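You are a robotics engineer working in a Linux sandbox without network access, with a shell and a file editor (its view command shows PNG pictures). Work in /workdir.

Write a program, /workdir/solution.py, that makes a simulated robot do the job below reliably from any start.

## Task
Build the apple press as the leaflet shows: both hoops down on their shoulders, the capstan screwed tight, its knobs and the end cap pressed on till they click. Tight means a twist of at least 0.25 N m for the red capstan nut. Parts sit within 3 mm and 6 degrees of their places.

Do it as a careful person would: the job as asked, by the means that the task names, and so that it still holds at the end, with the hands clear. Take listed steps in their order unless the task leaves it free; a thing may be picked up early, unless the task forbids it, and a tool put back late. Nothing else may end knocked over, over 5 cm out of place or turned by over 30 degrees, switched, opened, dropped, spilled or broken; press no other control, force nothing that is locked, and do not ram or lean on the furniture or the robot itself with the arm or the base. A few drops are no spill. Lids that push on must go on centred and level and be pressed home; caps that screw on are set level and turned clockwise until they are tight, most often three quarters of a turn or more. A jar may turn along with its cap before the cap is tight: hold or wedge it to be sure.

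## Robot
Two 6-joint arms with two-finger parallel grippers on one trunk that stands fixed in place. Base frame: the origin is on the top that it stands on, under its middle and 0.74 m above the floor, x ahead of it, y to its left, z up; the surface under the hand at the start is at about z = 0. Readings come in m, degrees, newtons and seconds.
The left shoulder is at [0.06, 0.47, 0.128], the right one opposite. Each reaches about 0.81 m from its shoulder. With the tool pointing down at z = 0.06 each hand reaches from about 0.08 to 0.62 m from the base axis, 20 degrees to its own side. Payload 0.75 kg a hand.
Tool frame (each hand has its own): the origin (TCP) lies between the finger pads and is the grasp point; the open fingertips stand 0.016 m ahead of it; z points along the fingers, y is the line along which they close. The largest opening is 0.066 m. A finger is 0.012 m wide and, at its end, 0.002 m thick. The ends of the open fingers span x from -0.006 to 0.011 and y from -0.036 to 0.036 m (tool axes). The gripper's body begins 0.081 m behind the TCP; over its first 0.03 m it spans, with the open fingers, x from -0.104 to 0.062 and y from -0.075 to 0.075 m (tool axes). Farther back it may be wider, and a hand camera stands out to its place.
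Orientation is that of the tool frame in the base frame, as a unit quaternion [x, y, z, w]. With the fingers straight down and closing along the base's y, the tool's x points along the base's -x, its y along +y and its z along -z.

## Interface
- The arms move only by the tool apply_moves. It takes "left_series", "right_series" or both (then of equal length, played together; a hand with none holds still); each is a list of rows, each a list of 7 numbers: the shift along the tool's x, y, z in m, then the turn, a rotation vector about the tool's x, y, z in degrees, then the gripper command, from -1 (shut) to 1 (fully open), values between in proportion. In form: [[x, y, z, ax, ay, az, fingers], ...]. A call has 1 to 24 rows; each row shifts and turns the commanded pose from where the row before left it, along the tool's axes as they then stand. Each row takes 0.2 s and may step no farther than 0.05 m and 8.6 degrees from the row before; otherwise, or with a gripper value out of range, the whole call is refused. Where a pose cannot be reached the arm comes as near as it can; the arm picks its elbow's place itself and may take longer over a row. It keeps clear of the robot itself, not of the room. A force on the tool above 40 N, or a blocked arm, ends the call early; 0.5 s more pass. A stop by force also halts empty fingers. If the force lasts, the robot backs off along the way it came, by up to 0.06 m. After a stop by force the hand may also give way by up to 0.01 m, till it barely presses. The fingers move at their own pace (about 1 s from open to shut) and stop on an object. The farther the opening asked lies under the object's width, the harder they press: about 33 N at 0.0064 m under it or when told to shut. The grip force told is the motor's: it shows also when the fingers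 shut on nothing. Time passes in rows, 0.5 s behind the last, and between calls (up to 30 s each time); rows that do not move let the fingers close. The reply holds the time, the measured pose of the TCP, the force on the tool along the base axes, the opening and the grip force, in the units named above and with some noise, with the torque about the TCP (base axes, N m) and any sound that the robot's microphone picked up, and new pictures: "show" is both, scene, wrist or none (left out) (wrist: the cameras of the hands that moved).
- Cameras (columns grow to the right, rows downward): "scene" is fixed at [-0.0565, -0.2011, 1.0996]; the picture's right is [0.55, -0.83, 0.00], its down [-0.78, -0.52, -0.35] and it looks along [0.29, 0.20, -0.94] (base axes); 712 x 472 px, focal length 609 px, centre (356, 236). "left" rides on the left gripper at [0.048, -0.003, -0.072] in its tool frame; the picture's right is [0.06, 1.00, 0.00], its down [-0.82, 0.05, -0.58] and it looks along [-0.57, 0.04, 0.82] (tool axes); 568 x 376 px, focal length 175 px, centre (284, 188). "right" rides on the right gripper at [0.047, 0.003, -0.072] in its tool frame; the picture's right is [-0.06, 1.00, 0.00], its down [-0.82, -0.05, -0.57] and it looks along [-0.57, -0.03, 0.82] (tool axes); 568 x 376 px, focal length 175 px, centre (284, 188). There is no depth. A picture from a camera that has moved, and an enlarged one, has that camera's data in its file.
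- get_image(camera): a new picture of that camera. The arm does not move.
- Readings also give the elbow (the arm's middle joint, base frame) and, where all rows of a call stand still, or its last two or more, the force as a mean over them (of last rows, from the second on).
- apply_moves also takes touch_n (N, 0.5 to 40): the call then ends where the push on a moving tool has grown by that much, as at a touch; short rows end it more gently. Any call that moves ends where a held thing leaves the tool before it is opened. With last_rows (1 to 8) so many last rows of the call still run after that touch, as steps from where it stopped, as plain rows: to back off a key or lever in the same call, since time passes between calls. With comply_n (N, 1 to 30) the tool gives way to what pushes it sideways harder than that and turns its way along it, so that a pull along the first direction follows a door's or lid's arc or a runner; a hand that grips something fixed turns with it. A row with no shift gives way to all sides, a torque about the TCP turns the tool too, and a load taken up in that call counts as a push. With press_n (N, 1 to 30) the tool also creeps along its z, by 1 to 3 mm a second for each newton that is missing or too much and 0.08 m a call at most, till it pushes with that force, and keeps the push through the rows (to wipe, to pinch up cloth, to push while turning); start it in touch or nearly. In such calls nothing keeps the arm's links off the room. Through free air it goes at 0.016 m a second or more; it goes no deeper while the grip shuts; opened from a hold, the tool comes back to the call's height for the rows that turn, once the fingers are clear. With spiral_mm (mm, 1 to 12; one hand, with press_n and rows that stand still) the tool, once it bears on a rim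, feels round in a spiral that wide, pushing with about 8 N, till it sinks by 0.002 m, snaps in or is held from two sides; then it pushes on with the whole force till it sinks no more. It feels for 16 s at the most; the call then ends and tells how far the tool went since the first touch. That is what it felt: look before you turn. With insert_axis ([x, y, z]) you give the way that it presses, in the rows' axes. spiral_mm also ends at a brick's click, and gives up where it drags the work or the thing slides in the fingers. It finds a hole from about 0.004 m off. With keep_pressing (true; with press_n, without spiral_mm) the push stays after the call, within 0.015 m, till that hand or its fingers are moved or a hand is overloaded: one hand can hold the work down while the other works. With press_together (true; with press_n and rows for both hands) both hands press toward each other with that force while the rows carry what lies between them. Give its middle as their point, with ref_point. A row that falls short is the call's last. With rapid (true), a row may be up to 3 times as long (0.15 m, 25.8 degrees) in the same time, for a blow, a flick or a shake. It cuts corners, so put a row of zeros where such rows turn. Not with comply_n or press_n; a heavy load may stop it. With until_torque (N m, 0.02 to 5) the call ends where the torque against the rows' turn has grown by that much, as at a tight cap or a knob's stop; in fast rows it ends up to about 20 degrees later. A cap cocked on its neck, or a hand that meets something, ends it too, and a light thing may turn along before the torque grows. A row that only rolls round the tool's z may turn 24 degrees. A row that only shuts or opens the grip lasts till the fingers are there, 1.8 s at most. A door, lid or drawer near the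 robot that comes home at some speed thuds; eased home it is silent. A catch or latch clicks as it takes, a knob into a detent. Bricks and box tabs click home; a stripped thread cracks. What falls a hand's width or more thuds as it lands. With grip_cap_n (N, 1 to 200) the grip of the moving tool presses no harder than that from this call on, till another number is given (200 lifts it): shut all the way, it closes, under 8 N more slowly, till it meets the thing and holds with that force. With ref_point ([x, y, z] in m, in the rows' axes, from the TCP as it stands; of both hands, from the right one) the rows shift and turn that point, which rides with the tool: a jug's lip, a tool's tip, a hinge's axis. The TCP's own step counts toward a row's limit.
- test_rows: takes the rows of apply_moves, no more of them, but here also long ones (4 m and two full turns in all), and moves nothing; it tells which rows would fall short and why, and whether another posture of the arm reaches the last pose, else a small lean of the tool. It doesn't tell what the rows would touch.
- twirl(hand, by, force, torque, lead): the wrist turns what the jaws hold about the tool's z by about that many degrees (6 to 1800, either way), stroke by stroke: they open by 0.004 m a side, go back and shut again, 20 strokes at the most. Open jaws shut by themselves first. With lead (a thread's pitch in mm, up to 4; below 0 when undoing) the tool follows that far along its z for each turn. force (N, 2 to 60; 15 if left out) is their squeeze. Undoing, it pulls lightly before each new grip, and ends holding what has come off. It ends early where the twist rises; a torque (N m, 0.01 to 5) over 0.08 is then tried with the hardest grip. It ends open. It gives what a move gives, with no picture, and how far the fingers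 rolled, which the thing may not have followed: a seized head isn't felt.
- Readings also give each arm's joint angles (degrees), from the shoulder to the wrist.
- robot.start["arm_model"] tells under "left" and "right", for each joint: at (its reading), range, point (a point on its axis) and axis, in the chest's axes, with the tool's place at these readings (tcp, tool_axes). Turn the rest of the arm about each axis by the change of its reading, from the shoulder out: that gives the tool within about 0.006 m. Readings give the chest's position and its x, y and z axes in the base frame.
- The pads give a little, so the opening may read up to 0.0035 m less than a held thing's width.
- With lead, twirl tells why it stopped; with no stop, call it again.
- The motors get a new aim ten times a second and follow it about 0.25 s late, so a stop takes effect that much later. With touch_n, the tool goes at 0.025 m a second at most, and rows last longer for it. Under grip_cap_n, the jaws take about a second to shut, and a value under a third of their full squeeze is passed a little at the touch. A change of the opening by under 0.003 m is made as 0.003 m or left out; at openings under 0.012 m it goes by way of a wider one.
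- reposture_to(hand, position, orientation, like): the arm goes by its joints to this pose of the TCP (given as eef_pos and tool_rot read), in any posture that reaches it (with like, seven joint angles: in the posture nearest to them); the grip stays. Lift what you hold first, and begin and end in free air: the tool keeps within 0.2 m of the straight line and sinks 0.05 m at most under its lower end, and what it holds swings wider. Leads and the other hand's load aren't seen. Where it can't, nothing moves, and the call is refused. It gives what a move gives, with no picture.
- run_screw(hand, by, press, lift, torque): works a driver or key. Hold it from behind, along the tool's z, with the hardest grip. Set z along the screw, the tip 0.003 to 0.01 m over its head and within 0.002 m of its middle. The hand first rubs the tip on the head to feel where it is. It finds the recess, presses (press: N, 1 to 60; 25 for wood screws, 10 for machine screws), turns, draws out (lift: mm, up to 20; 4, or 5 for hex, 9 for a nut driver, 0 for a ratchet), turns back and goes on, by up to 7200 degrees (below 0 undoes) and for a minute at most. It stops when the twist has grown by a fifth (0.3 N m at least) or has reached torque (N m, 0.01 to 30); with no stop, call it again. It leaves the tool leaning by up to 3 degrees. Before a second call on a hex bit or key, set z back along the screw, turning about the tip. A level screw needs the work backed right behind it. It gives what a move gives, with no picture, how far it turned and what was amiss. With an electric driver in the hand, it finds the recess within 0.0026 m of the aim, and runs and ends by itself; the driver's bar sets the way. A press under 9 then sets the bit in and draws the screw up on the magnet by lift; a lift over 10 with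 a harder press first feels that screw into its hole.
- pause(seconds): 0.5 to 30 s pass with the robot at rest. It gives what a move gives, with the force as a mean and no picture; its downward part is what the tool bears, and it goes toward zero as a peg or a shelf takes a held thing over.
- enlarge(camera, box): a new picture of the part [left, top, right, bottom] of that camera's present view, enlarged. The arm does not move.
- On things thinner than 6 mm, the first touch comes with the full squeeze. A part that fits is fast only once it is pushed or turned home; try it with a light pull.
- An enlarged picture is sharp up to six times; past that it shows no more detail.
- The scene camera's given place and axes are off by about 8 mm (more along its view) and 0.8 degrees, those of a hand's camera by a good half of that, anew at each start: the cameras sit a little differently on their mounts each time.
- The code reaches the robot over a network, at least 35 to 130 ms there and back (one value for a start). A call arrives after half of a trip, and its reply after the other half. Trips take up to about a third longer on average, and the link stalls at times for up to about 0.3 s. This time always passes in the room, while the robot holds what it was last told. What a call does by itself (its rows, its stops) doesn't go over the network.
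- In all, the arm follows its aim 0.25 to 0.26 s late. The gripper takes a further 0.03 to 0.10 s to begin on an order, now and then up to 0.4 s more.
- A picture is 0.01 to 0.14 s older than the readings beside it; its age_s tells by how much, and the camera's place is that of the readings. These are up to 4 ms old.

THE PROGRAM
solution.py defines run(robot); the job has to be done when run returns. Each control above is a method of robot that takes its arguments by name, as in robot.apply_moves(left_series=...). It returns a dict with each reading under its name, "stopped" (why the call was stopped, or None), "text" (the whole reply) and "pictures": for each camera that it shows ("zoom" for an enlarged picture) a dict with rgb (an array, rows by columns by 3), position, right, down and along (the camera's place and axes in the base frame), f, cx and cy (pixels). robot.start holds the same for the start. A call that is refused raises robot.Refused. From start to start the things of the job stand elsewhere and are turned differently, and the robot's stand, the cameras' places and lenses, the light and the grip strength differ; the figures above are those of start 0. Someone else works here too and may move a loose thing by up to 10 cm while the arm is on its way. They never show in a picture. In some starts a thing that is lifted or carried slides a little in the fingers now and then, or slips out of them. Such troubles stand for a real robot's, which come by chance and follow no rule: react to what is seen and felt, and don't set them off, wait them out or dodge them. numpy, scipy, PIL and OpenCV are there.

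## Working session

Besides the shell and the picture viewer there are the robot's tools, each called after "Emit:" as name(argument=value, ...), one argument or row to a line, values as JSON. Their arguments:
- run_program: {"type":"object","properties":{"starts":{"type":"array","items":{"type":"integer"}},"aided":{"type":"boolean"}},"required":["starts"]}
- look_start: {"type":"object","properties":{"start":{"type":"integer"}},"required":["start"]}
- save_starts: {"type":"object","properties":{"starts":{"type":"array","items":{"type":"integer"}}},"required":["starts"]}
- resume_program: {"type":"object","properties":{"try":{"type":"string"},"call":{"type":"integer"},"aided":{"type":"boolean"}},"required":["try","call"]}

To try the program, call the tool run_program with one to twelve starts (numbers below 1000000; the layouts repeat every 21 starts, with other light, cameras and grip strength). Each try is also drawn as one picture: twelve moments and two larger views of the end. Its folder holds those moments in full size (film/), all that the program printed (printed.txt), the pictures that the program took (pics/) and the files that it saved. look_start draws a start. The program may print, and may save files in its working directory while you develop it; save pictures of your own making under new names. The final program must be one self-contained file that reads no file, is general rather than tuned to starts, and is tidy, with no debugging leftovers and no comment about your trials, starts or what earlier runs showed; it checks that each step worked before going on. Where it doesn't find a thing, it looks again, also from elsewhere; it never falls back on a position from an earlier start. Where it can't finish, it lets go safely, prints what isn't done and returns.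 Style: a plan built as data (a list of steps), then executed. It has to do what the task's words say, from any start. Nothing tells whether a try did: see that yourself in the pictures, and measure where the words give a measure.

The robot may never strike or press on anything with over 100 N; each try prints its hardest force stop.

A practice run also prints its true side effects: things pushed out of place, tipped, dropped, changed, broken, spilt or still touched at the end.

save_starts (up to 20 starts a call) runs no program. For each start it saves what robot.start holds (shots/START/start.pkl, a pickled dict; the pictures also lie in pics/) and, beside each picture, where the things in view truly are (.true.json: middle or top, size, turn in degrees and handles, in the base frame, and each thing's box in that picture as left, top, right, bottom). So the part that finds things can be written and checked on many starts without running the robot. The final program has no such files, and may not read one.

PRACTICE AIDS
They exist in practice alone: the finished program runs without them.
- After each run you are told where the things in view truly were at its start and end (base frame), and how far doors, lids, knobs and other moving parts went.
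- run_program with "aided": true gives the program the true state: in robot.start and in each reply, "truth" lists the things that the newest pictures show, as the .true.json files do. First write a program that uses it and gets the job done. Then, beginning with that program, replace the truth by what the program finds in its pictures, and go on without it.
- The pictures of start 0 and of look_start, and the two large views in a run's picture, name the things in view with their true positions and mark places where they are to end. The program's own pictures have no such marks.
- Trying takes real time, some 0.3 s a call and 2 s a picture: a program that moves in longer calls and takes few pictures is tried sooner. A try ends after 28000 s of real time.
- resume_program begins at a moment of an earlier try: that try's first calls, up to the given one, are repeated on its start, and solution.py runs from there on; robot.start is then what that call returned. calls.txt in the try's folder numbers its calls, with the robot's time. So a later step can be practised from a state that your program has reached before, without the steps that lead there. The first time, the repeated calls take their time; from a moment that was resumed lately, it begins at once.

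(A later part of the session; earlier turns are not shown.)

```bash
cd /workdir; ls; wc -l src/*; ls x runs | tail -80
```

```text
build.py
cal.py
cal_cap.py
cal_fing.py
cal_pan.py
cal_parts.py
data
dev.py
ed.py
kin_err.py
mont.py
o1.txt
o2.txt
off.py
old
pan_cal.pkl
pics
plot.py
prep.py
runs
shots
solution.py
src
st_ex.py
st_gauge.py
st_ins.py
st_off.py
st_sight.py
start0
t1.py
t10.py
t11.py
t12.py
t13.py
t14.py
t15.py
t2.py
t3.py
t4.py
t5.py
t6.py
t7.py
t8.py
t9.py
t_find.py
t_rev.py
t_ways.py
x
    86 src/00_head.py
    77 src/10_mesh.py
   199 src/20_fit.py
   184 src/25_parts.py
   239 src/30_arm.py
   205 src/40_find.py
   107 src/50_space.py
   225 src/55_ways.py
   341 src/60_cell.py
   241 src/70_hands.py
   101 src/72_push.py
    90 src/75_screw.py
   128 src/80_plan.py
  2223 total
009_start0
009_start5
010_start0
010_start5
011_start0
012_start1
012_start2
012_start5
013_start0
013_start5
014_start0
015_start0
016_start1
017_start0
017_start5
018_start0
019_start0
020_start0
020_start2
020_start3
020_start5
021_start0
021_start1
021_start2
021_start5
021_start6
021_start9
022_start0
023_start0
024_start0
025_start0
026_start0
027_start0
028_start0
029_start0
030_start0
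031_start0
032_start0
032_start1
032_start10
032_start11
032_start2
032_start3
032_start4
032_start5
032_start6
032_start7
032_start8
032_start9
033_start0
033_start1
033_start11
033_start12
033_start13
033_start14
033_start15
033_start3
033_start5
033_start7
033_start8
033_start9
034_start0

x:
dev.py
e1.py
e10.py
e11.py
e12.py
e2.py
e3.py
e4.py
e40.py
e5.py
e6.py
e7.py
e8.py
e9.py
logdata.py
play.py
```

```bash
cd /workdir; cat src/00_head.py src/10_mesh.py src/20_fit.py
```

```text
"""Builds the apple press of the leaflet with two arms.

Every part is found by fitting its model to the pictures. The hand's camera then steers each
grasp and each insertion, because the arms' own readings are some degrees off.
"""
import contextlib
import copy
import functools
import itertools
from collections.abc import Callable
from dataclasses import dataclass, field, replace

import cv2
import numpy as np
from numpy.linalg import inv
from scipy.ndimage import minimum_filter1d
from scipy.optimize import least_squares
from scipy.spatial import cKDTree
from scipy.spatial.transform import Rotation

cv2.setNumThreads(1)

MM = 0.001
DEG = np.pi / 180
X, Y, Z = np.eye(3)


# ---------------------------------------------------------------- poses (4 x 4 matrices)

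def unit(v):
    return v / np.maximum(np.linalg.norm(v, axis=-1, keepdims=True), 1e-12)


def frame(rotation=None, position=(0, 0, 0)):
    pose = np.eye(4)
    if rotation is not None:
        pose[:3, :3] = rotation
    pose[:3, 3] = position
    return pose


def shift(x=0.0, y=0.0, z=0.0):
    return frame(None, (x, y, z))


def turn(vector):
    return frame(cv2.Rodrigues(np.array(vector, float))[0])


def twist(six):
    """The pose that shifts by the first three numbers and turns by the last three."""
    return frame(turn(six[3:])[:3, :3], six[:3])


def rotvec(pose):
    return Rotation.from_matrix(pose[:3, :3]).as_rotvec()


def six_of(pose):
    return np.r_[pose[:3, 3], rotvec(pose)]


def carry(pose, points):
    return np.asarray(points) @ pose[:3, :3].T + pose[:3, 3]


def yaw_of(pose):
    return np.arctan2(pose[1, 0], pose[0, 0])


def wrap(angle, period=2 * np.pi):
    return (angle + period / 2) % period - period / 2


def flat(x, y, yaw=0.0, z=0.0):
    return shift(x, y, z) @ turn(yaw * Z)


def about(point, move):
    return shift(*point) @ move @ shift(*-np.asarray(point))


def turn_onto(a, b):
    """The smallest turn that takes direction a to direction b."""
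    axis = np.cross(a, b)
    return turn(unit(axis) * np.arctan2(np.linalg.norm(axis), np.dot(a, b)))

# ---------------------------------------------------------------- shapes

COLOURS = {'table': (130, 150, 130), 'red': (185, 55, 55), 'oak': (190, 135, 75), 'beech': (235, 180, 115),
           'walnut': (125, 68, 38), 'ply': (155, 98, 55), 'steel': (160, 168, 188), 'black': (34, 34, 37),
           'brass': (180, 150, 50), 'paper': (250, 245, 230)}


class Mesh:
    """Closed triangle surfaces, each lofted through rings of points (given in mm)."""

    def __init__(self, *solids):
        points, faces, colours, self.spans = [], [], [], []
        count = 0
        for rings, hollow, colour in solids:
            rings = np.asarray(rings, float) * MM
            k, n = rings.shape[:2]
            index = np.arange(k * n).reshape(k, n)
            a, b = (index, np.roll(index, -1, 0)) if hollow else (index[:-1], index[1:])
            a2, b2 = np.roll(a, -1, 1), np.roll(b, -1, 1)
            tris = [np.stack([a, a2, b2], -1).reshape(-1, 3), np.stack([a, b2, b], -1).reshape(-1, 3)]
            if not hollow:
                for ring in (index[0][::-1], index[-1]):
                    tris.append(np.stack([np.full(n - 2, ring[0]), ring[1:-1], ring[2:]], -1))
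            tris, corners = np.vstack(tris), rings.reshape(-1, 3)
            if np.linalg.det(corners[tris]).sum() < 0:
                tris = tris[:, ::-1]
            points.append(corners)
            faces.append(tris + count)
            colours += [COLOURS[colour]] * len(tris)
            self.spans.append(slice(count, count + k * n))
            count += k * n
        self.points, self.faces, self.colours = np.vstack(points), np.vstack(faces), np.array(colours, float)
        corners = self.points[self.faces]
        self.normals = unit(np.cross(corners[:, 1] - corners[:, 0], corners[:, 2] - corners[:, 0]))
        sides = np.stack([self.faces, np.roll(self.faces, -1, 1)], -1).reshape(-1, 2)
        order = np.argsort(sides.min(1) * count + sides.max(1), kind='stable')
        self.edges = sides[order[::2]]
        self.wings = np.stack([order[::2], order[1::2]], -1) // 3
        first, second = self.normals[self.wings[:, 0]], self.normals[self.wings[:, 1]]
        self.sharp = (first * second).sum(1) < np.cos(32 * DEG)
        self.middle = (self.points.min(0) + self.points.max(0)) / 2
        self.radius = np.linalg.norm(self.points - self.middle, axis=1).max()

    def skin(self, spacing):
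        """Points all over the surface, about this far apart."""
        corners = self.points[self.faces]
        spots = []
        for triangle in corners:
            lengths = np.linalg.norm(triangle - np.roll(triangle, 1, 0), axis=1)
            a, b, c = np.roll(triangle, -lengths.argmin() - 1, 0)
            u, v = np.meshgrid(*(np.linspace(0, 1, int(1.5 * size / spacing) + 2) for size in (lengths.max(), lengths.min())))
            spots.append(a + u.reshape(-1, 1) * (b - a + v.reshape(-1, 1) * (c - b)))
        spots = np.vstack([self.points, *spots])
        return spots[np.unique(np.floor(spots / spacing) @ [1, 1e3, 1e6], return_index=True)[1]]


def lathe(colour, profile, hollow=False, pose=None, sides=32):
    """A solid of revolution about z from a profile of (radius, height) pairs."""
    angles = np.arange(sides) * 2 * np.pi / sides
    grow = 1 + (np.pi / sides) ** 2 / 3
    rings = np.array([np.c_[grow * r * np.cos(angles), grow * r * np.sin(angles), np.full(sides, z)] for r, z in profile])
    return (rings if pose is None else carry(pose, rings)), hollow, colour


def tube(colour, inner, outer, low, high, sides=32):
    return lathe(colour, [(inner, low), (outer, low), (outer, high), (inner, high)], True, sides=sides)


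def prism(colour, outline, low, high, pose=None):
    rings = np.array([[(x, y, z) for x, y in outline] for z in (low, high)])
    return (rings if pose is None else carry(pose, rings)), False, colour


def box(colour, xs, ys, zs, pose=None):
    return prism(colour, [(xs[0], ys[0]), (xs[1], ys[0]), (xs[1], ys[1]), (xs[0], ys[1])], *zs, pose)


# ---------------------------------------------------------------- pictures and model fitting

class Picture:
    """A camera picture; pose is the camera's frame (right, down, along) in the base frame."""

    def __init__(self, data):
        self.rgb = np.asarray(data['rgb'])
        self.smooth = cv2.GaussianBlur(self.rgb.astype(np.float32), (0, 0), 0.7)
        self.f, self.centre = data['f'], np.array([data['cx'], data['cy']]) - 0.5
        self.size = np.array(self.rgb.shape[1::-1])
        u, _, vt = np.linalg.svd(np.c_[data['right'], data['down'], data['along']])
        self.told = frame(u @ vt, data['position'])
        self.pose = self.told
        self.doubt = 1e-4       # how far off the camera's height may be
        self.covers = []        # the robot's own meshes in view, with their poses in the camera's frame

    def shrunk(self, scale):
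        small = copy.copy(self)
        small.smooth = cv2.resize(self.smooth, None, fx=scale, fy=scale, interpolation=cv2.INTER_AREA)
        small.f, small.centre = self.f * scale, (self.centre + 0.5) * scale - 0.5
        small.size = np.array(small.smooth.shape[1::-1])
        return small

    def pixels(self, points):
        """Where points of the camera's frame show."""
        return self.centre + self.f * points[..., :2] / np.maximum(points[..., 2:], 1e-3)

    def project(self, points):
        return self.pixels(carry(inv(self.pose), points))

    def span(self, length, points):
        """How many pixels a length takes up at the nearer ones of these points."""
        return length * self.f / max(np.percentile(carry(inv(self.pose), points)[:, 2], 25), 0.05)

    def inside(self, pixels, margin=0):
        return ((pixels >= margin) & (pixels <= self.size - 1 - margin)).all(-1)

    def on_plane(self, pixels, height=0.0):
        """The points at this height that show at the pixels."""
        rays = (np.asarray(pixels, float) - self.centre) / self.f @ self.pose[:3, :2].T + self.pose[:3, 2]
        return self.pose[:3, 3] + rays * (height - self.pose[2, 3]) / np.minimum(rays[..., 2:], -1e-3)

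    def sample(self, image, pixels):
        where = pixels.astype(np.float32)
        return cv2.remap(image, where[..., 0], where[..., 1], cv2.INTER_LINEAR, borderMode=cv2.BORDER_REPLICATE)


def facets(picture, mesh, pose):
    """A mesh's corners in the camera's frame, which faces are turned to it, and their shaded colours."""
    points = carry(pose, mesh.points)
    normals = mesh.normals @ pose[:3, :3].T
    front = (normals * points[mesh.faces[:, 0]]).sum(1) < 0
    return points, front, mesh.colours * (0.62 + 0.38 * normals @ picture.pose[2, :3])[:, None]


def fronts(picture, placed):
    """The triangles that these meshes, each with its pose, turn to the camera, and their colours."""
    triangles, colours = [], []
    for mesh, pose in placed:
        points, front, shades = facets(picture, mesh, pose)
        triangles.append(points[mesh.faces[front]])
        colours.append(shades[front])
    return np.vstack(triangles), np.vstack(colours)


def depths_behind(rays, triangles):
    """For each ray and triangle, the depth at which they meet (infinite where they don't)."""
    weights = np.cross(np.roll(triangles, -1, 1), np.roll(triangles, -2, 1))
    weights /= np.minimum((weights[:, 0] * triangles[:, 0]).sum(1), -1e-18)[:, None, None]
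    a, b, c = (rays.astype(np.float32) @ weights[:, k].T.astype(np.float32) for k in range(3))
    hit = (a >= 0) & (b >= 0) & (c >= 0)
    depths = np.full(a.shape, np.inf, np.float32)
    depths[hit] = 1 / np.maximum(a[hit] + b[hit] + c[hit], 1e-9)
    return depths


def thinned(chosen, most):
    """The places of at most so many of the chosen ones, evenly spread."""
    places = np.flatnonzero(chosen)
    return places[np.linspace(0, len(places) - 1, min(len(places), most)).astype(int)]


class Outline:
    """Points on the visible edges of a mesh, with the picture's edges that lie near each."""

    def __init__(self, picture, mesh, pose, blockers, reach, most=500):
        self.picture = picture
        points, front, shades = facets(picture, mesh, pose)
        seen = front[mesh.wings]
        chosen = np.flatnonzero(((seen[:, 0] != seen[:, 1]) | (mesh.sharp & seen[:, 0]))
                                & (points[mesh.edges, 2].min(1) > 0.005))
        ends = picture.pixels(points[mesh.edges[chosen]])
        lengths = np.minimum(np.linalg.norm(ends[:, 1] - ends[:, 0], axis=1), 600)
        total = np.cumsum(lengths)
        marks = np.arange(1.0, lengths.sum(), 2.5)
        which = np.searchsorted(total, marks)
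        edge, share = chosen[which], (1 - (total[which] - marks) / lengths[which])[:, None]
        spots = points[mesh.edges[edge, 0]] * (1 - share) + points[mesh.edges[edge, 1]] * share
        pixels = picture.pixels(spots)
        along = unit(ends[which, 1] - ends[which, 0])
        keep = thinned(picture.inside(pixels, 3), 3 * most)
        edge, share, spots, pixels, along = (v[keep] for v in (edge, share, spots, pixels, along))

        triangles, colours = fronts(picture, [(mesh, pose), *blockers])
        corners = picture.pixels(triangles)
        near = (corners.max(1) >= pixels.min(0, initial=1e9)).all(1) & (corners.min(1) <= pixels.max(0, initial=-1e9)).all(1)
        near[0] = True
        gaps = depths_behind(spots / spots[:, 2:], triangles[near]) - spots[:, 2:].astype(np.float32)
        keep = thinned(gaps.min(1) > -0.7 * MM, most)
        gaps[gaps < 0.7 * MM] = np.inf
        behind = np.where(np.isfinite(gaps.min(1))[:, None], colours[near][gaps.argmin(1)], COLOURS['table'])
        wings = mesh.wings[edge]
        left, right = (np.where(front[wings[:, k]][:, None], shades[wings[:, k]], behind) for k in (0, 1))
        expected = np.where((front[wings[:, 0]] | front[wings[:, 1]])[:, None], right - left, 0)[keep]

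        self.ends, self.share = mesh.edges[edge[keep]], share[keep]
        self.points = mesh.points[self.ends[:, 0]] * (1 - self.share) + mesh.points[self.ends[:, 1]] * self.share
        self.pixels, along = pixels[keep], along[keep]
        self.across = np.c_[-along[:, 1], along[:, 0]]
        self.worth = np.clip(np.linalg.norm(expected, axis=1) / 60, 0.15, 1)
        self.offsets, self.strengths = self._edges(along, expected, int(reach))

    def _edges(self, along, expected, reach, count=5):
        """The strongest steps of colour across each edge point; those that go the wrong way count little."""
        if not len(self.pixels):
            return np.zeros((0, count)), np.zeros((0, count))
        steps = np.arange(-reach - 2, reach + 3)
        line = self.pixels[:, None] + steps[:, None] * self.across[:, None]
        profile = sum(self.picture.sample(self.picture.smooth, line + k * along[:, None]) for k in (-1.2, 0, 1.2)) / 3
        slope = profile[:, 2:] - profile[:, :-2]
        size = np.linalg.norm(slope, axis=2)
        a, b, c = size[:, :-2], size[:, 1:-1], size[:, 2:]
        agrees = (unit(slope[:, 1:-1]) * unit(expected)[:, None]).sum(2)
        contrast = b / (40 + profile[:, 2:-2].mean(2))
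        strength = contrast ** 2 / (contrast ** 2 + 0.12 ** 2) * (b >= a) * (b > c)
        strength *= 1 - self.worth[:, None] * np.clip(0.55 - agrees, 0, 0.85)
        offset = steps[2:-2] + 0.5 * (a - c) / np.minimum(a - 2 * b + c, -1e-6)
        best = np.argsort(-strength, axis=1)[:, :count]
        return np.take_along_axis(np.clip(offset, -reach - 1, reach + 1), best, 1), np.take_along_axis(strength, best, 1)

    def moved(self, pose):
        """How far each point lies across its edge from where it was, with the mesh at this pose."""
        return ((self.picture.pixels(carry(pose, self.points)) - self.pixels) * self.across).sum(1)

    def match(self, moved, spread):
        """For each point, the offset of the edge that it belongs to, a weight, and how well it matches."""
        likely = self.strengths * np.exp(-0.5 * ((self.offsets - moved[:, None]) / spread) ** 2)
        total = likely.sum(1)
        target = (likely * self.offsets).sum(1) / np.maximum(total, 1e-9)
        return target, self.worth * total / (total + 0.15), np.minimum(total, 1)


@dataclass
class Fit:
    x: np.ndarray
    covariance: np.ndarray
    scores: list
    counts: list

    @property
    def score(self):
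        return np.dot(self.scores, self.counts) / max(sum(self.counts), 1)


def narrowing(widest, last=3):
    """Search widths, each at least a third of the one before."""
    return np.geomspace(max(widest, last), last, max(3, int(np.ceil(np.log(widest / last) / np.log(3))) + 1))


def fit(targets, poses_of, prior, reaches=(10, 4), start=None):
    """Finds the numbers x for which the meshes' edges lie best on those in the pictures.

    targets are (picture, mesh, blockers); poses_of(x) gives each mesh's pose in its camera's frame.
    prior holds the spreads (or the covariance) of x about zero; reaches are the search widths in pixels.
    """
    prior = np.asarray(prior, float)
    firmness = np.linalg.inv(np.diag(prior ** 2) if prior.ndim == 1 else prior)
    x = np.zeros(len(prior)) if start is None else np.array(start, float)
    for reach in reaches:
        outlines = [Outline(picture, mesh, pose, blockers, reach)
                    for (picture, mesh, blockers), pose in zip(targets, poses_of(x))]

        def moved(values):
            return [outline.moved(pose) for outline, pose in zip(outlines, poses_of(values))]

        slopes = np.stack([np.concatenate(moved(x + 1e-5 * e)) for e in np.eye(len(x))], 1) / 1e-5
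        for spread in np.geomspace(reach / 2, max(0.8, reach / 8), 9):
            now = moved(x)
            matches = [outline.match(offsets, spread) for outline, offsets in zip(outlines, now)]
            target, weight, _ = (np.concatenate(v) for v in zip(*matches))
            weighted = slopes.T * weight / (2.0 + spread) ** 2
            information = weighted @ slopes + firmness
            x = x + np.linalg.solve(information, weighted @ (target - np.concatenate(now)) - firmness @ x)
    counts = [outline.worth.sum() for outline in outlines]
    scores = [outline.match(offsets, 1.2)[2] @ outline.worth / max(count, 1e-9)
              for outline, offsets, count in zip(outlines, moved(x), counts)]
    return Fit(x, np.linalg.inv(information), scores, counts)
```

```bash
cd /workdir; cat src/25_parts.py src/30_arm.py
```

```text
# ---------------------------------------------------------------- the parts (sizes in mm)

FLOOR, SOLE, RIM, SPINDLE_TOP, BASKET = 24.3, 26.0, 42.8, 172.0, 46.0


def pan_mesh():
    solids = [lathe('red', [(88, 19), (91.7, 21.7), (91.7, 38.8), (87.6, 38.8), (87.6, FLOOR), (69.8, FLOOR), (69.8, RIM),
                            (66.2, RIM), (66.2, FLOOR), (5.5, FLOOR), (5.5, 69)], sides=40),
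              lathe('steel', [(5.9, 69), (5.9, 164), (4.8, SPINDLE_TOP)], sides=16),
              lathe('red', [(6.7, 88), (6.7, 112)], pose=shift(z=27) @ turn(-90 * DEG * Y), sides=16)]
    for k in range(8):
        solids.append(box('red', (42.5, 45.3), (-17.3, 17.3), (FLOOR, RIM), turn(k * 45 * DEG * Z)))
        solids.append(prism('red', [(43.6, 0), (64.4, -8.6), (64.4, 8.6)], FLOOR, 41.9, turn((k + 0.5) * 45 * DEG * Z)))
    return Mesh(*solids)


def stave_mesh():
    """Its origin is the foot of the flat face, and x points out of the basket."""
    def ring(radius, z, half=16.05, face=0.0):
        back = [(np.sqrt(radius ** 2 - y ** 2) - BASKET, y, z) for y in np.linspace(-half, half, 5)]
        return [(face, half, z), (face, -half, z), *back]

    steps = [(65.05, 0), (65.05, 31), (61.05, 31.1), (61.05, 72.8), (57.05, 73.8), (57.05, 91), (53.05, 97.1, 14.55, 1.45)]
    return Mesh(([ring(*step) for step in steps], False, 'oak'))


def capstan_mesh():
    arm = [(52.2 + 8.4 * np.cos(a), 8.4 * np.sin(a)) for a in np.linspace(-90, 90, 7) * DEG] + [(10, 8.4), (10, -8.4)]
    solids = [tube('red', 6.5, 15.5, 0, 20, 24)]
    for side in (np.eye(4), turn(np.pi * Z)):
        solids.append(prism('red', arm, 7.2, 15.9, side))
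        solids.append(lathe('steel', [(3.95, 15.9), (3.95, 30.3), (2.5, 32)], pose=side @ shift(52.1), sides=12))
    return Mesh(*solids)


def finger_mesh(opening, whole=True):
    """Both fingers in the tool's frame: their wedges and, if whole, the loops that hide part of the view."""
    solids = []
    for side in (1, -1):
        rings = []
        for back in (0, 70):
            low, high, z = -1.9 - 0.343 * back, 8.4 + 0.195 * back, 14.7 - back
            inner = opening / MM / 2 - 0.15 + 0.092 * back
            outer = inner + 0.5 + 0.356 * back
            rings.append([(low, side * inner, z), (high, side * inner, z), (high, side * outer, z), (low, side * outer, z)])
        solids.append((rings, False, 'black'))
        if whole:
            solids.append(box('black', (10, 33), side * (opening / MM / 2 + np.array([3, 30])), (-62, -41)))
    return Mesh(*solids)


def stand_mesh():
    """The robot's fixed parts: the pole in the middle and the feet of both arms."""
    solids = [lathe('steel', [(56, 0), (56, 25), (34, 35), (34, 80)], sides=12),
              lathe('steel', [(27, 0), (32, 680)], pose=shift(3, 0, 60) @ turn(-17.3 * DEG * Y), sides=8)]
    for side in (1, -1):
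        solids.append(lathe('black', [(110, 0), (110, 15), (72, 20), (72, 170)], pose=shift(60, 470 * side), sides=16))
        solids.append(box('black', (-125, 0), (side * 410, side * 530), (0, 65)))
    return Mesh(*solids)


def guard_mesh():
    """The room round those parts that the robot won't let a hand into."""
    solids = [lathe('steel', [(63, 0), (63, 51), (42, 52), (42, 89)], sides=16),
              lathe('steel', [(37, 0), (37, 680)], pose=shift(-5, 0, 60) @ turn(-16 * DEG * Y), sides=12)]
    for side in (1, -1):
        solids.append(lathe('black', [(112, 0), (112, 100), (72, 101), (72, 170)], pose=shift(60, 470 * side), sides=24))
        solids.append(box('black', (-125, 0), (side * 400, side * 540), (0, 75)))
    return Mesh(*solids)


def rack_mesh(lit=False):
    """The rack that the staves came in, or only those faces of it that lie in the light."""
    solids = [box('beech', (-12, 12), (-103, 103), (7, 8)) if lit else box('beech', (-58, 58), (-105, 105), (0, 8))]
    low = 19.9 if lit else 8
    for side in (1, -1):
        solids += [box('beech', side * np.array(xs), (-105, 105), (low, 21.7)) for xs in ((17.2, 24.8), (47.3, 54.9))]
        solids += [box('beech', (side * 24.8, side * 47.3), (y - 4.9, y + 4.9), (low, 20)) for y in range(-100, 101, 50)]
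    return Mesh(*solids)


PAD = np.array([3.3, 0, 11]) * MM       # where the fingertips bear, in the tool's frame
LEANS = np.arange(-60, 61, 10) * DEG
ACROSS = np.r_[-130:-49:10, 50:131:10] * DEG        # leans for a part that lies on its side


@dataclass
class Grasp:
    pose: np.ndarray        # of the tool in the part's frame
    width: float
    penalty: float = 0.0


def grasps(point, width, spins=(0,), leans=LEANS, penalty=0.0, blind=0.0):
    """Grasps at a point (mm). At spin 0 the fingers close along y; the tool leans about that line.

    Upright grasps are best, and those are worst at which the fingers hide the part from the hand's camera.
    Those at which the part hides the spindle cost blind more.
    """
    return [Grasp(shift(*np.multiply(point, MM)) @ turn(spin * DEG * Z) @ turn((np.pi - lean) * Y) @ shift(*-PAD), width * MM,
                  penalty + 0.7 * lean ** 2 + 1.2 * np.exp(-(lean / DEG / 20 + 1.5) ** 2) + blind * (lean < 15 * DEG))
            for spin in spins for lean in leans]


def endwise(point, width, leans=(0,)):
    """Grasps at which the fingers close along the z of a part that lies on its side; the leans are in degrees."""
    return [Grasp(shift(*np.multiply(point, MM)) @ turn(side * 90 * DEG * X) @ turn(lean * DEG * Y) @ shift(*-PAD), width * MM, 2.0)
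            for side in (1, -1) for lean in leans]


def resting(mesh, tip):
    """The mesh's pose on a top after it has tipped about x and y by these angles, with its middle over the origin."""
    pose = turn(tip[1] * DEG * Y) @ turn(tip[0] * DEG * X)
    middle = carry(pose, mesh.middle)
    return shift(-middle[0], -middle[1], -carry(pose, mesh.points)[:, 2].min()) @ pose


@dataclass(eq=False)
class Kind:
    name: str
    mesh: Mesh
    tint: str
    count: int = 1
    turns: int = 24         # how many turns about its axis leave it the same; 24 stands for round
    trim: str = ''          # the tint of its smaller pieces
    grasps: list = field(default_factory=list)
    tips: tuple = ()        # the turns by which it can lie on its side
    low_grasps: list = field(default_factory=list)      # more grasps for it then

    def __post_init__(self):
        self.rests = [np.eye(4)] + [resting(self.mesh, tip) for tip in self.tips]
        self.height = self.mesh.points[:, 2].max()
        self.skin = self.mesh.skin(2.5 * MM if self.mesh.radius < 0.2 else 8 * MM)
        self.twins = np.array([turn(2 * np.pi * k / self.turns * Z) for k in range(self.turns)])


STAND = Kind('stand', stand_mesh(), 'black', turns=1)
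STAND.skin = guard_mesh().skin(8 * MM)
PAN = Kind('pan', pan_mesh(), 'red', turns=1)
LEAFLET = Kind('leaflet', Mesh(box('paper', (0, 298), (-210, 210), (0, 1), turn(-59 * DEG * Y))), 'pale', turns=1)
RACK = Kind('rack', rack_mesh(), 'wood', turns=2)
DRAIN = Kind('drain plate', Mesh(lathe('steel', [(7.4, 0), (40.8, 0), (40.8, 3), (12.8, 3), (12.8, 18), (7.4, 18)], True)),
             'pale', grasps=grasps((0, 0, 12.5), 25.6, blind=0.8))
STAVE = Kind('stave', stave_mesh(), 'wood', 8, 1, tips=((90, 0), (-90, 0), (0, -90), (0, 83.6)),
             grasps=grasps((5.5, 0, 83), 11, (90, -90)) + grasps((4.5, 0, 83), 32.1, (0, 180), penalty=1.5),
             low_grasps=grasps((7.5, 0, 60), 15, (90, -90), ACROSS) + grasps((9, 0, 60), 32.1, (0, 180), ACROSS)
             + grasps((5, 0, 60), 32.1, (0, 180), ACROSS))
BLACK_HOOP = Kind('black hoop', Mesh(tube('black', 62, 65, 0, 18, 48)), 'black', grasps=grasps((0, 63.5, 13), 3, (0, 180)))
SILVER_HOOP = Kind('silver hoop', Mesh(tube('steel', 58, 60.7, 0, 13, 48)), 'pale', grasps=grasps((0, 59.3, 8.5), 2.7, (0, 180)))
PRESS_PLATE = Kind('press plate', Mesh(tube('ply', 7, 40.4, 0, 16), tube('red', 7, 17.8, 16, 28)), 'wood',
                   trim='red', grasps=grasps((0, 0, 24), 35.6, blind=0.8))
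BLOCK = Kind('block', Mesh(tube('beech', 6.9, 24, 0, 28)), 'wood', 2, tips=((0, 90),),
             grasps=grasps((0, 0, 20), 48), low_grasps=grasps((0, 0, 15), 48, leans=ACROSS) + endwise((0, 0, 14), 28))
WASHER = Kind('washer', Mesh(tube('brass', 7.2, 16.6, 0, 9)), 'brass', grasps=grasps((0, 0, 6.5), 33.2))
CAPSTAN = Kind('capstan', capstan_mesh(), 'red', turns=2, trim='pale', tips=((90, 0), (90, 7), (90, -7), (137, 0)),
               grasps=grasps((0, 0, 13), 31), low_grasps=endwise((32, 0, 11.5), 8.7, (-30, -15, 0, 15, 165, 180, 195, 210))
               + grasps((0, 0, -1.2), 31, (90, -90), ACROSS[np.abs(ACROSS) > 85 * DEG], penalty=1.0))
KNOB = Kind('knob', Mesh(lathe('walnut', [(4, 14), (4, 0), (10.3, 0), (10.3, 16.8), (11.76, 26.2), (8.8, 32.6), (3.6, 33.9)],
                               sides=24)), 'wood', 2, tips=((0, 86.8),),
            grasps=grasps((0, 0, 12), 20.6), low_grasps=grasps((0, 0, 12), 20.6, leans=ACROSS) + endwise((0, 0, 17), 33.9))
CAP = Kind('end cap', Mesh(lathe('black', [(10.5, 0), (10.5, 12.6), (10.1, 13.8), (9, 14.8), (7.4, 15.5), (5.5, 15.8)])), 'black',
           tips=((0, 90),), grasps=grasps((0, 0, 8.5), 21), low_grasps=grasps((0, 0, 7), 21, leans=ACROSS) + endwise((0, 0, 7.9), 15.8))
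LOOSE = [PRESS_PLATE, CAPSTAN, BLACK_HOOP, SILVER_HOOP, DRAIN, BLOCK, WASHER, STAVE, KNOB, CAP]


@dataclass(eq=False)
class Thing:
    kind: Kind
    pose: np.ndarray
    rating: float = 1.0     # how well it matched the last picture that showed it

    @property
    def middle(self):
        return carry(self.pose, self.kind.mesh.middle)

    @property
    def points(self):
        return carry(self.pose, self.kind.mesh.points)

    @property
    def upright(self):
        return self.pose[2, 2] > 0.9


# ---------------------------------------------------------------- arms

WIDEST = 0.066
UPPER_ARM, FOREARM, HAND = np.array([0.06, 0, 0.3]), 0.3, 0.2
LOWEST = np.radians([-168, -98, 19, -160, 12, -168])
HIGHEST = np.radians([168, 66, 170, 160, 121, 168])
STIFFNESS = np.array([90, 250, 260, 50, 100, 35])     # N m to a radian
USUAL, PARKED = np.radians([0, 15, 75, 0, 80, 0]), np.radians([-25, -22, 101, 0, 101, 0])


class Trouble(Exception):
    """A step didn't work out; it may be tried again."""


def misreading(joints, errors):
    """How far the joints truly stand from their readings."""
    return errors[:6] + errors[15:21] * np.sin(joints) + errors[21:] * np.cos(joints)


class Lag:
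    """How far each joint stays behind its aim: by its weight, by friction, and by a rest that holds only nearby."""

    def __init__(self):
        self.sizes = np.radians([[0, 0.22, 0], [-0.92, 0.58, 0], [-0.35, 0.5, 0], [0.58, 0.19, 0], [-0.26, 0.19, 0], [0, 0.33, 0]])
        self.doubts = np.array([np.diag(np.maximum(0.3 * row, 0.1 * DEG) ** 2) for row in np.abs(self.sizes)])

    @staticmethod
    def terms(joints, ways):
        weight, rubbing = np.ones(6), np.ones(6)
        weight[1] = (np.sin(joints[1] + 0.2) + np.sin(joints[1] + joints[2])) / 1.17
        weight[3] = np.sin(joints[3]) * np.sin(joints[4]) * np.sin(joints[1] + joints[2])
        rubbing[1] = 0.1 + 0.9 * abs(weight[1])
        return np.c_[weight, ways * rubbing, np.ones(6)]

    def at(self, joints, ways):
        return (self.terms(joints, ways) * self.sizes).sum(1)

    def forget(self, moved):
        kept = np.exp(-moved / (30 * DEG))
        self.sizes[:, 2] *= kept
        self.doubts *= np.outer([1, 1, kept], [1, 1, kept])
        self.doubts[:, 2, 2] += (1.03 - kept ** 2) * (0.15 * DEG) ** 2

    def learn(self, joints, ways, behind, chosen):
        errors = behind - self.at(joints, ways)
        noise = np.array([0.11, 0.11, 0.11, 0.11, 0.11, 0.15]) * DEG + np.array([0, 0.5, 1, 0, 0.5, 0]) * 0.03 * DEG / np.sin(joints[2] / 2 - 0.1) ** 1.5
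        for k in np.flatnonzero(chosen & (np.abs(errors) < 1.2 * DEG)):
            terms = self.terms(joints, ways)[k]
            gain = self.doubts[k] @ terms / (terms @ self.doubts[k] @ terms + noise[k] ** 2)
            self.sizes[k] += gain * errors[k]
            self.doubts[k] -= np.outer(gain, terms @ self.doubts[k])


class Arm:
    """One arm. Joints are those that it reads; poses are true ones, as far as errors is known."""

    def __init__(self, robot, side):
        self.robot, self.side = robot, side
        self.sign = 1 if side == 'right' else -1
        self.shoulder = np.array([0.06, -0.47 * self.sign, 0.128])
        self.errors = np.zeros(27)      # joint offsets, the camera's place on the hand, the base's shift, the joints' waves
        self.nudge = np.eye(4)          # what the last look found to be left of the error
        self.sighted = None             # the joints at that look
        self.load = None                # the thing that it holds, with its pose in the tool's frame
        self.lag, self.adrift = Lag(), True     # adrift: the motors' aim is only roughly known
        self.fingers = WIDEST
        self.failures = []              # the tool's poses at which the present step went wrong
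        self.clicks = 0                 # how many were heard while it moved
        self.read(robot.start)
        self.aim = self.joints
        first = Picture(robot.start['pictures'][side])
        self.lens, self.mount = first, inv(self.nominal(self.joints)) @ first.told

    @property
    def parked(self):
        return np.abs(self.joints - PARKED).max() < 4 * DEG

    def links(self, joints):
        """The elbow, the wrist and the tool's pose for each row of joint angles."""
        q = np.atleast_2d(joints) * [self.sign, 1, 1, self.sign, 1, self.sign]
        fore = Rotation.from_euler('ZY', np.c_[q[:, 0], q[:, 1] + q[:, 2]])
        elbow = self.shoulder + Rotation.from_euler('ZY', q[:, :2]).apply(UPPER_ARM)
        wrist = elbow + fore.apply(FOREARM * Z)
        tool = np.tile(np.eye(4), (len(q), 1, 1))
        tool[:, :3, :3] = (fore * Rotation.from_euler('ZYZ', q[:, 3:])).as_matrix()
        tool[:, :3, 3] = wrist + HAND * tool[:, :3, 2]
        return elbow, wrist, tool

    def nominal(self, joints):
        tools = self.links(joints)[2]
        return tools if np.ndim(joints) > 1 else tools[0]

    def solve(self, poses):
        """The joint angles for nominal poses; NaN where the arm is too short."""
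        reach = poses[..., :3, 3] - HAND * poses[..., :3, 2] - self.shoulder
        upper, bend = np.linalg.norm(UPPER_ARM), np.arctan2(UPPER_ARM[0], UPPER_ARM[2])
        cosine = ((reach ** 2).sum(-1) - upper ** 2 - FOREARM ** 2) / (2 * upper * FOREARM)
        elbow = np.arccos(np.clip(cosine, -1, 1))
        swing = np.arctan2(reach[..., 1], reach[..., 0])
        lift = (np.arctan2(np.hypot(reach[..., 0], reach[..., 1]), reach[..., 2]) - bend
                - np.arctan2(FOREARM * np.sin(elbow), upper + FOREARM * np.cos(elbow)))
        fore = Rotation.from_euler('ZY', np.stack([swing, lift + elbow + bend], -1)).as_matrix()
        m = np.swapaxes(fore, -1, -2) @ poses[..., :3, :3]
        q = np.stack([swing, lift, elbow + bend, np.arctan2(m[..., 1, 2], m[..., 0, 2]),
                      np.arccos(np.clip(m[..., 2, 2], -1, 1)), np.arctan2(m[..., 2, 1], -m[..., 2, 0])], -1)
        return np.where(cosine[..., None] < 1, q * [self.sign, 1, 1, self.sign, 1, self.sign], np.nan)

    def tool(self, joints=None, errors=None):
        joints, errors = self.joints if joints is None else joints, self.errors if errors is None else errors
        return self.nudge @ shift(*errors[12:15]) @ self.nominal(joints + misreading(joints, errors))

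    def camera(self, joints=None, errors=None):
        errors = self.errors if errors is None else errors
        return self.tool(joints, errors) @ twist(errors[6:12]) @ self.mount

    def joints_for(self, poses):
        true = self.solve(inv(self.nudge @ shift(*self.errors[12:15])) @ poses)
        return true - misreading(true - misreading(true, self.errors), self.errors)

    @staticmethod
    def allows(joints, spare=0.0):
        """Whether the joints lie in their ranges with this much to spare."""
        return ((joints > LOWEST + spare) & (joints < HIGHEST - spare)).all(-1)

    def read(self, reply):
        """Takes in a reply. The joints read coarsely, so the finer reading of the tool's position refines them."""
        self.reply = reply
        self.clicks += any(sound in reply['text'].partition('heard')[2] for sound in ('snap', 'click'))
        joints = np.radians(np.delete(reply[self.side + '_joint angles'], 2))
        places = self.nominal(joints + 1e-5 * np.eye(7, 6))[:, :3, 3]
        slopes = (places[:6] - places[6]) / 1e-5
        off = reply[self.side + '_eef_pos'] - places[6]
        self.joints = joints + slopes @ np.linalg.solve(slopes.T @ slopes + 0.01 * np.eye(3), off)
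        self.opening = reply[self.side + '_opening']
        self.force = np.array(reply.get(self.side + '_mean force', reply[self.side + '_ft_force']))
        self.torque = np.array(reply[self.side + '_ft_torque'])

    def slopes(self, point):
        """How a point of the tool's frame shifts, and how the tool turns, with each joint."""
        poses = self.tool(self.joints + 1e-5 * np.eye(7, 6)) @ shift(*point)
        return np.array([np.r_[(pose - poses[6])[:3, 3], rotvec(pose @ inv(poses[6]))] for pose in poses[:6]]).T / 1e-5

    def rows(self, aims):
        """The rows that take the motors' aim through these joint angles."""
        poses, rows = self.nominal(np.vstack([self.aim, aims])), []
        for a, b in zip(poses, poses[1:]):
            step = six_of(inv(a) @ b)
            count = int(max(np.linalg.norm(step[:3]) / 0.049, np.linalg.norm(step[3:]) / (8.5 * DEG))) + 1
            for k in range(count):
                part = six_of(inv(twist(step * k / count)) @ twist(step * (k + 1) / count))
                rows.append([*np.round(np.r_[part[:3], part[3:] / DEG], 9).tolist(), 2 * self.fingers / WIDEST - 1])
        return rows

    def send(self, aims, **options):
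        """Takes the motors' aim through these joint angles; returns why it stopped, if it did."""
        rows = self.rows(aims)
        for first in range(0, len(rows), 24):
            self.read(self.robot.apply_moves(**{self.side + '_series': rows[first:first + 24]}, **options))
            stopped = self.reply['stopped']
            if stopped or 'out of reach' in self.reply['text']:
                self.aim, self.adrift = self.joints + self.lag.at(self.joints, 0), True
                if not stopped:
                    raise Trouble('a place is out of reach')
                if self.load and 'left the tool' in stopped:
                    lost, self.load = self.load, None
                    raise Trouble(f'the {lost.kind.name} slipped out of the fingers')
                return stopped
        self.aim = aims[-1]
        return None

    def anchor(self):
        """Gives the motors a known aim again: where the arm stands or, if it is stretched, a little nearer."""
        self.lag.forget(np.pi)
        pose = self.nominal(self.joints + self.lag.at(self.joints, 0))
        aims = self.solve(np.array([shift(*nearer * unit(self.shoulder - pose[:3, 3])) @ pose for nearer in np.arange(0, 6 * MM, MM)]))
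        aim = np.clip(aims[np.argmax(aims[:, 2] > LOWEST[2])], LOWEST - 3 * DEG, HIGHEST + 3 * DEG)
        pose = self.nominal(aim)
        try:
            self.read(self.robot.reposture_to(hand=self.side, position=pose[:3, 3].tolist(), like=np.insert(aim / DEG, 2, 0).tolist(),
                                              orientation=Rotation.from_matrix(pose[:3, :3]).as_quat().tolist()))
        except self.robot.Refused:
            return
        self.aim, self.adrift = aim, bool(self.reply['stopped'])

    def follow(self, path, free=True, **options):
        """Moves through these joint angles, aiming ahead of each joint by its lag.

        In free air the aim then goes back to where friction holds the joints still, and the lag is learnt.
        """
        if free:
            if self.adrift:
                self.anchor()
            self.lag.forget(np.abs(path[-1] - self.joints).max())
        start, ways, runs, aims = self.joints, np.zeros(6), np.zeros(6), []
        for before, joints in zip([start, *path], path):
            step = joints - before
            ways, runs = np.clip(ways + step / (0.04 * DEG), -1, 1), step + runs * (runs * step >= 0)
            aims.append(joints + self.lag.at(joints, ways))
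        rest = [aims[-1], aims[-1], path[-1] + self.lag.at(path[-1], 0)] if free else []
        stopped = self.send(aims + rest, **options)
        if free and not stopped:
            direct = np.abs(runs - (path[-1] - start)) < 1e-6
            self.lag.learn(self.joints, ways, aims[-1] - self.joints, np.abs(runs) > np.where(direct, 0.08, 0.8) * DEG)
            self.adrift = np.linalg.norm(self.miss(self.tool(path[-1]))) > 0.004
        return stopped

    def move(self, pose, step=0.012, **options):
        """Takes the tool along a straight line; returns why it stopped, if it did."""
        start = self.tool()
        way = six_of(inv(start) @ pose)
        count = int(max(np.linalg.norm(way[:3]) / step, np.linalg.norm(way[3:]) / (4 * DEG))) + 1
        path = self.joints_for(np.array([start @ twist(way * (k + 1) / count) for k in range(count)]))
        if not self.allows(path, -4 * DEG).all() or np.abs(np.diff([self.joints, *path], axis=0)).max() > 25 * DEG:
            raise Trouble('a place is out of reach')
        return self.follow(path, **options)

    def inch(self, point, offset):
        """Shifts a point of the tool's frame a little sideways by the two joints that do it best."""
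        slopes = self.slopes(point)[:2]
        pair = max(([0, 3], [0, 4], [3, 4]), key=lambda pair: abs(np.linalg.det(slopes[:, pair])))
        step = np.zeros(6)
        step[pair] = np.linalg.solve(slopes[:, pair], offset[:2])
        self.follow([self.joints + step * (np.abs(step) * np.linalg.norm(slopes, axis=0) > 0.25 * MM)])

    def lean(self, point, force, torque=(0, 0, 0), rows=4):
        """Aims the motors so that a point of the tool's frame pushes and twists that hard where it now stands."""
        offset = np.r_[force, torque] @ self.slopes(point) / STIFFNESS
        aim = self.joints + offset + self.lag.at(self.joints, np.clip(offset / (0.5 * DEG), -1, 1))
        return self.send([*np.linspace(self.aim, aim, rows + 1)[1:], aim, aim])

    def miss(self, pose, point=PAD):
        """How far a point of the tool's frame is from where this pose would have it."""
        return carry(pose, point) - carry(self.tool(), point)

    def grip(self, opening):
        self.fingers = float(np.clip(opening, 0, WIDEST))
        self.send([self.aim])
```

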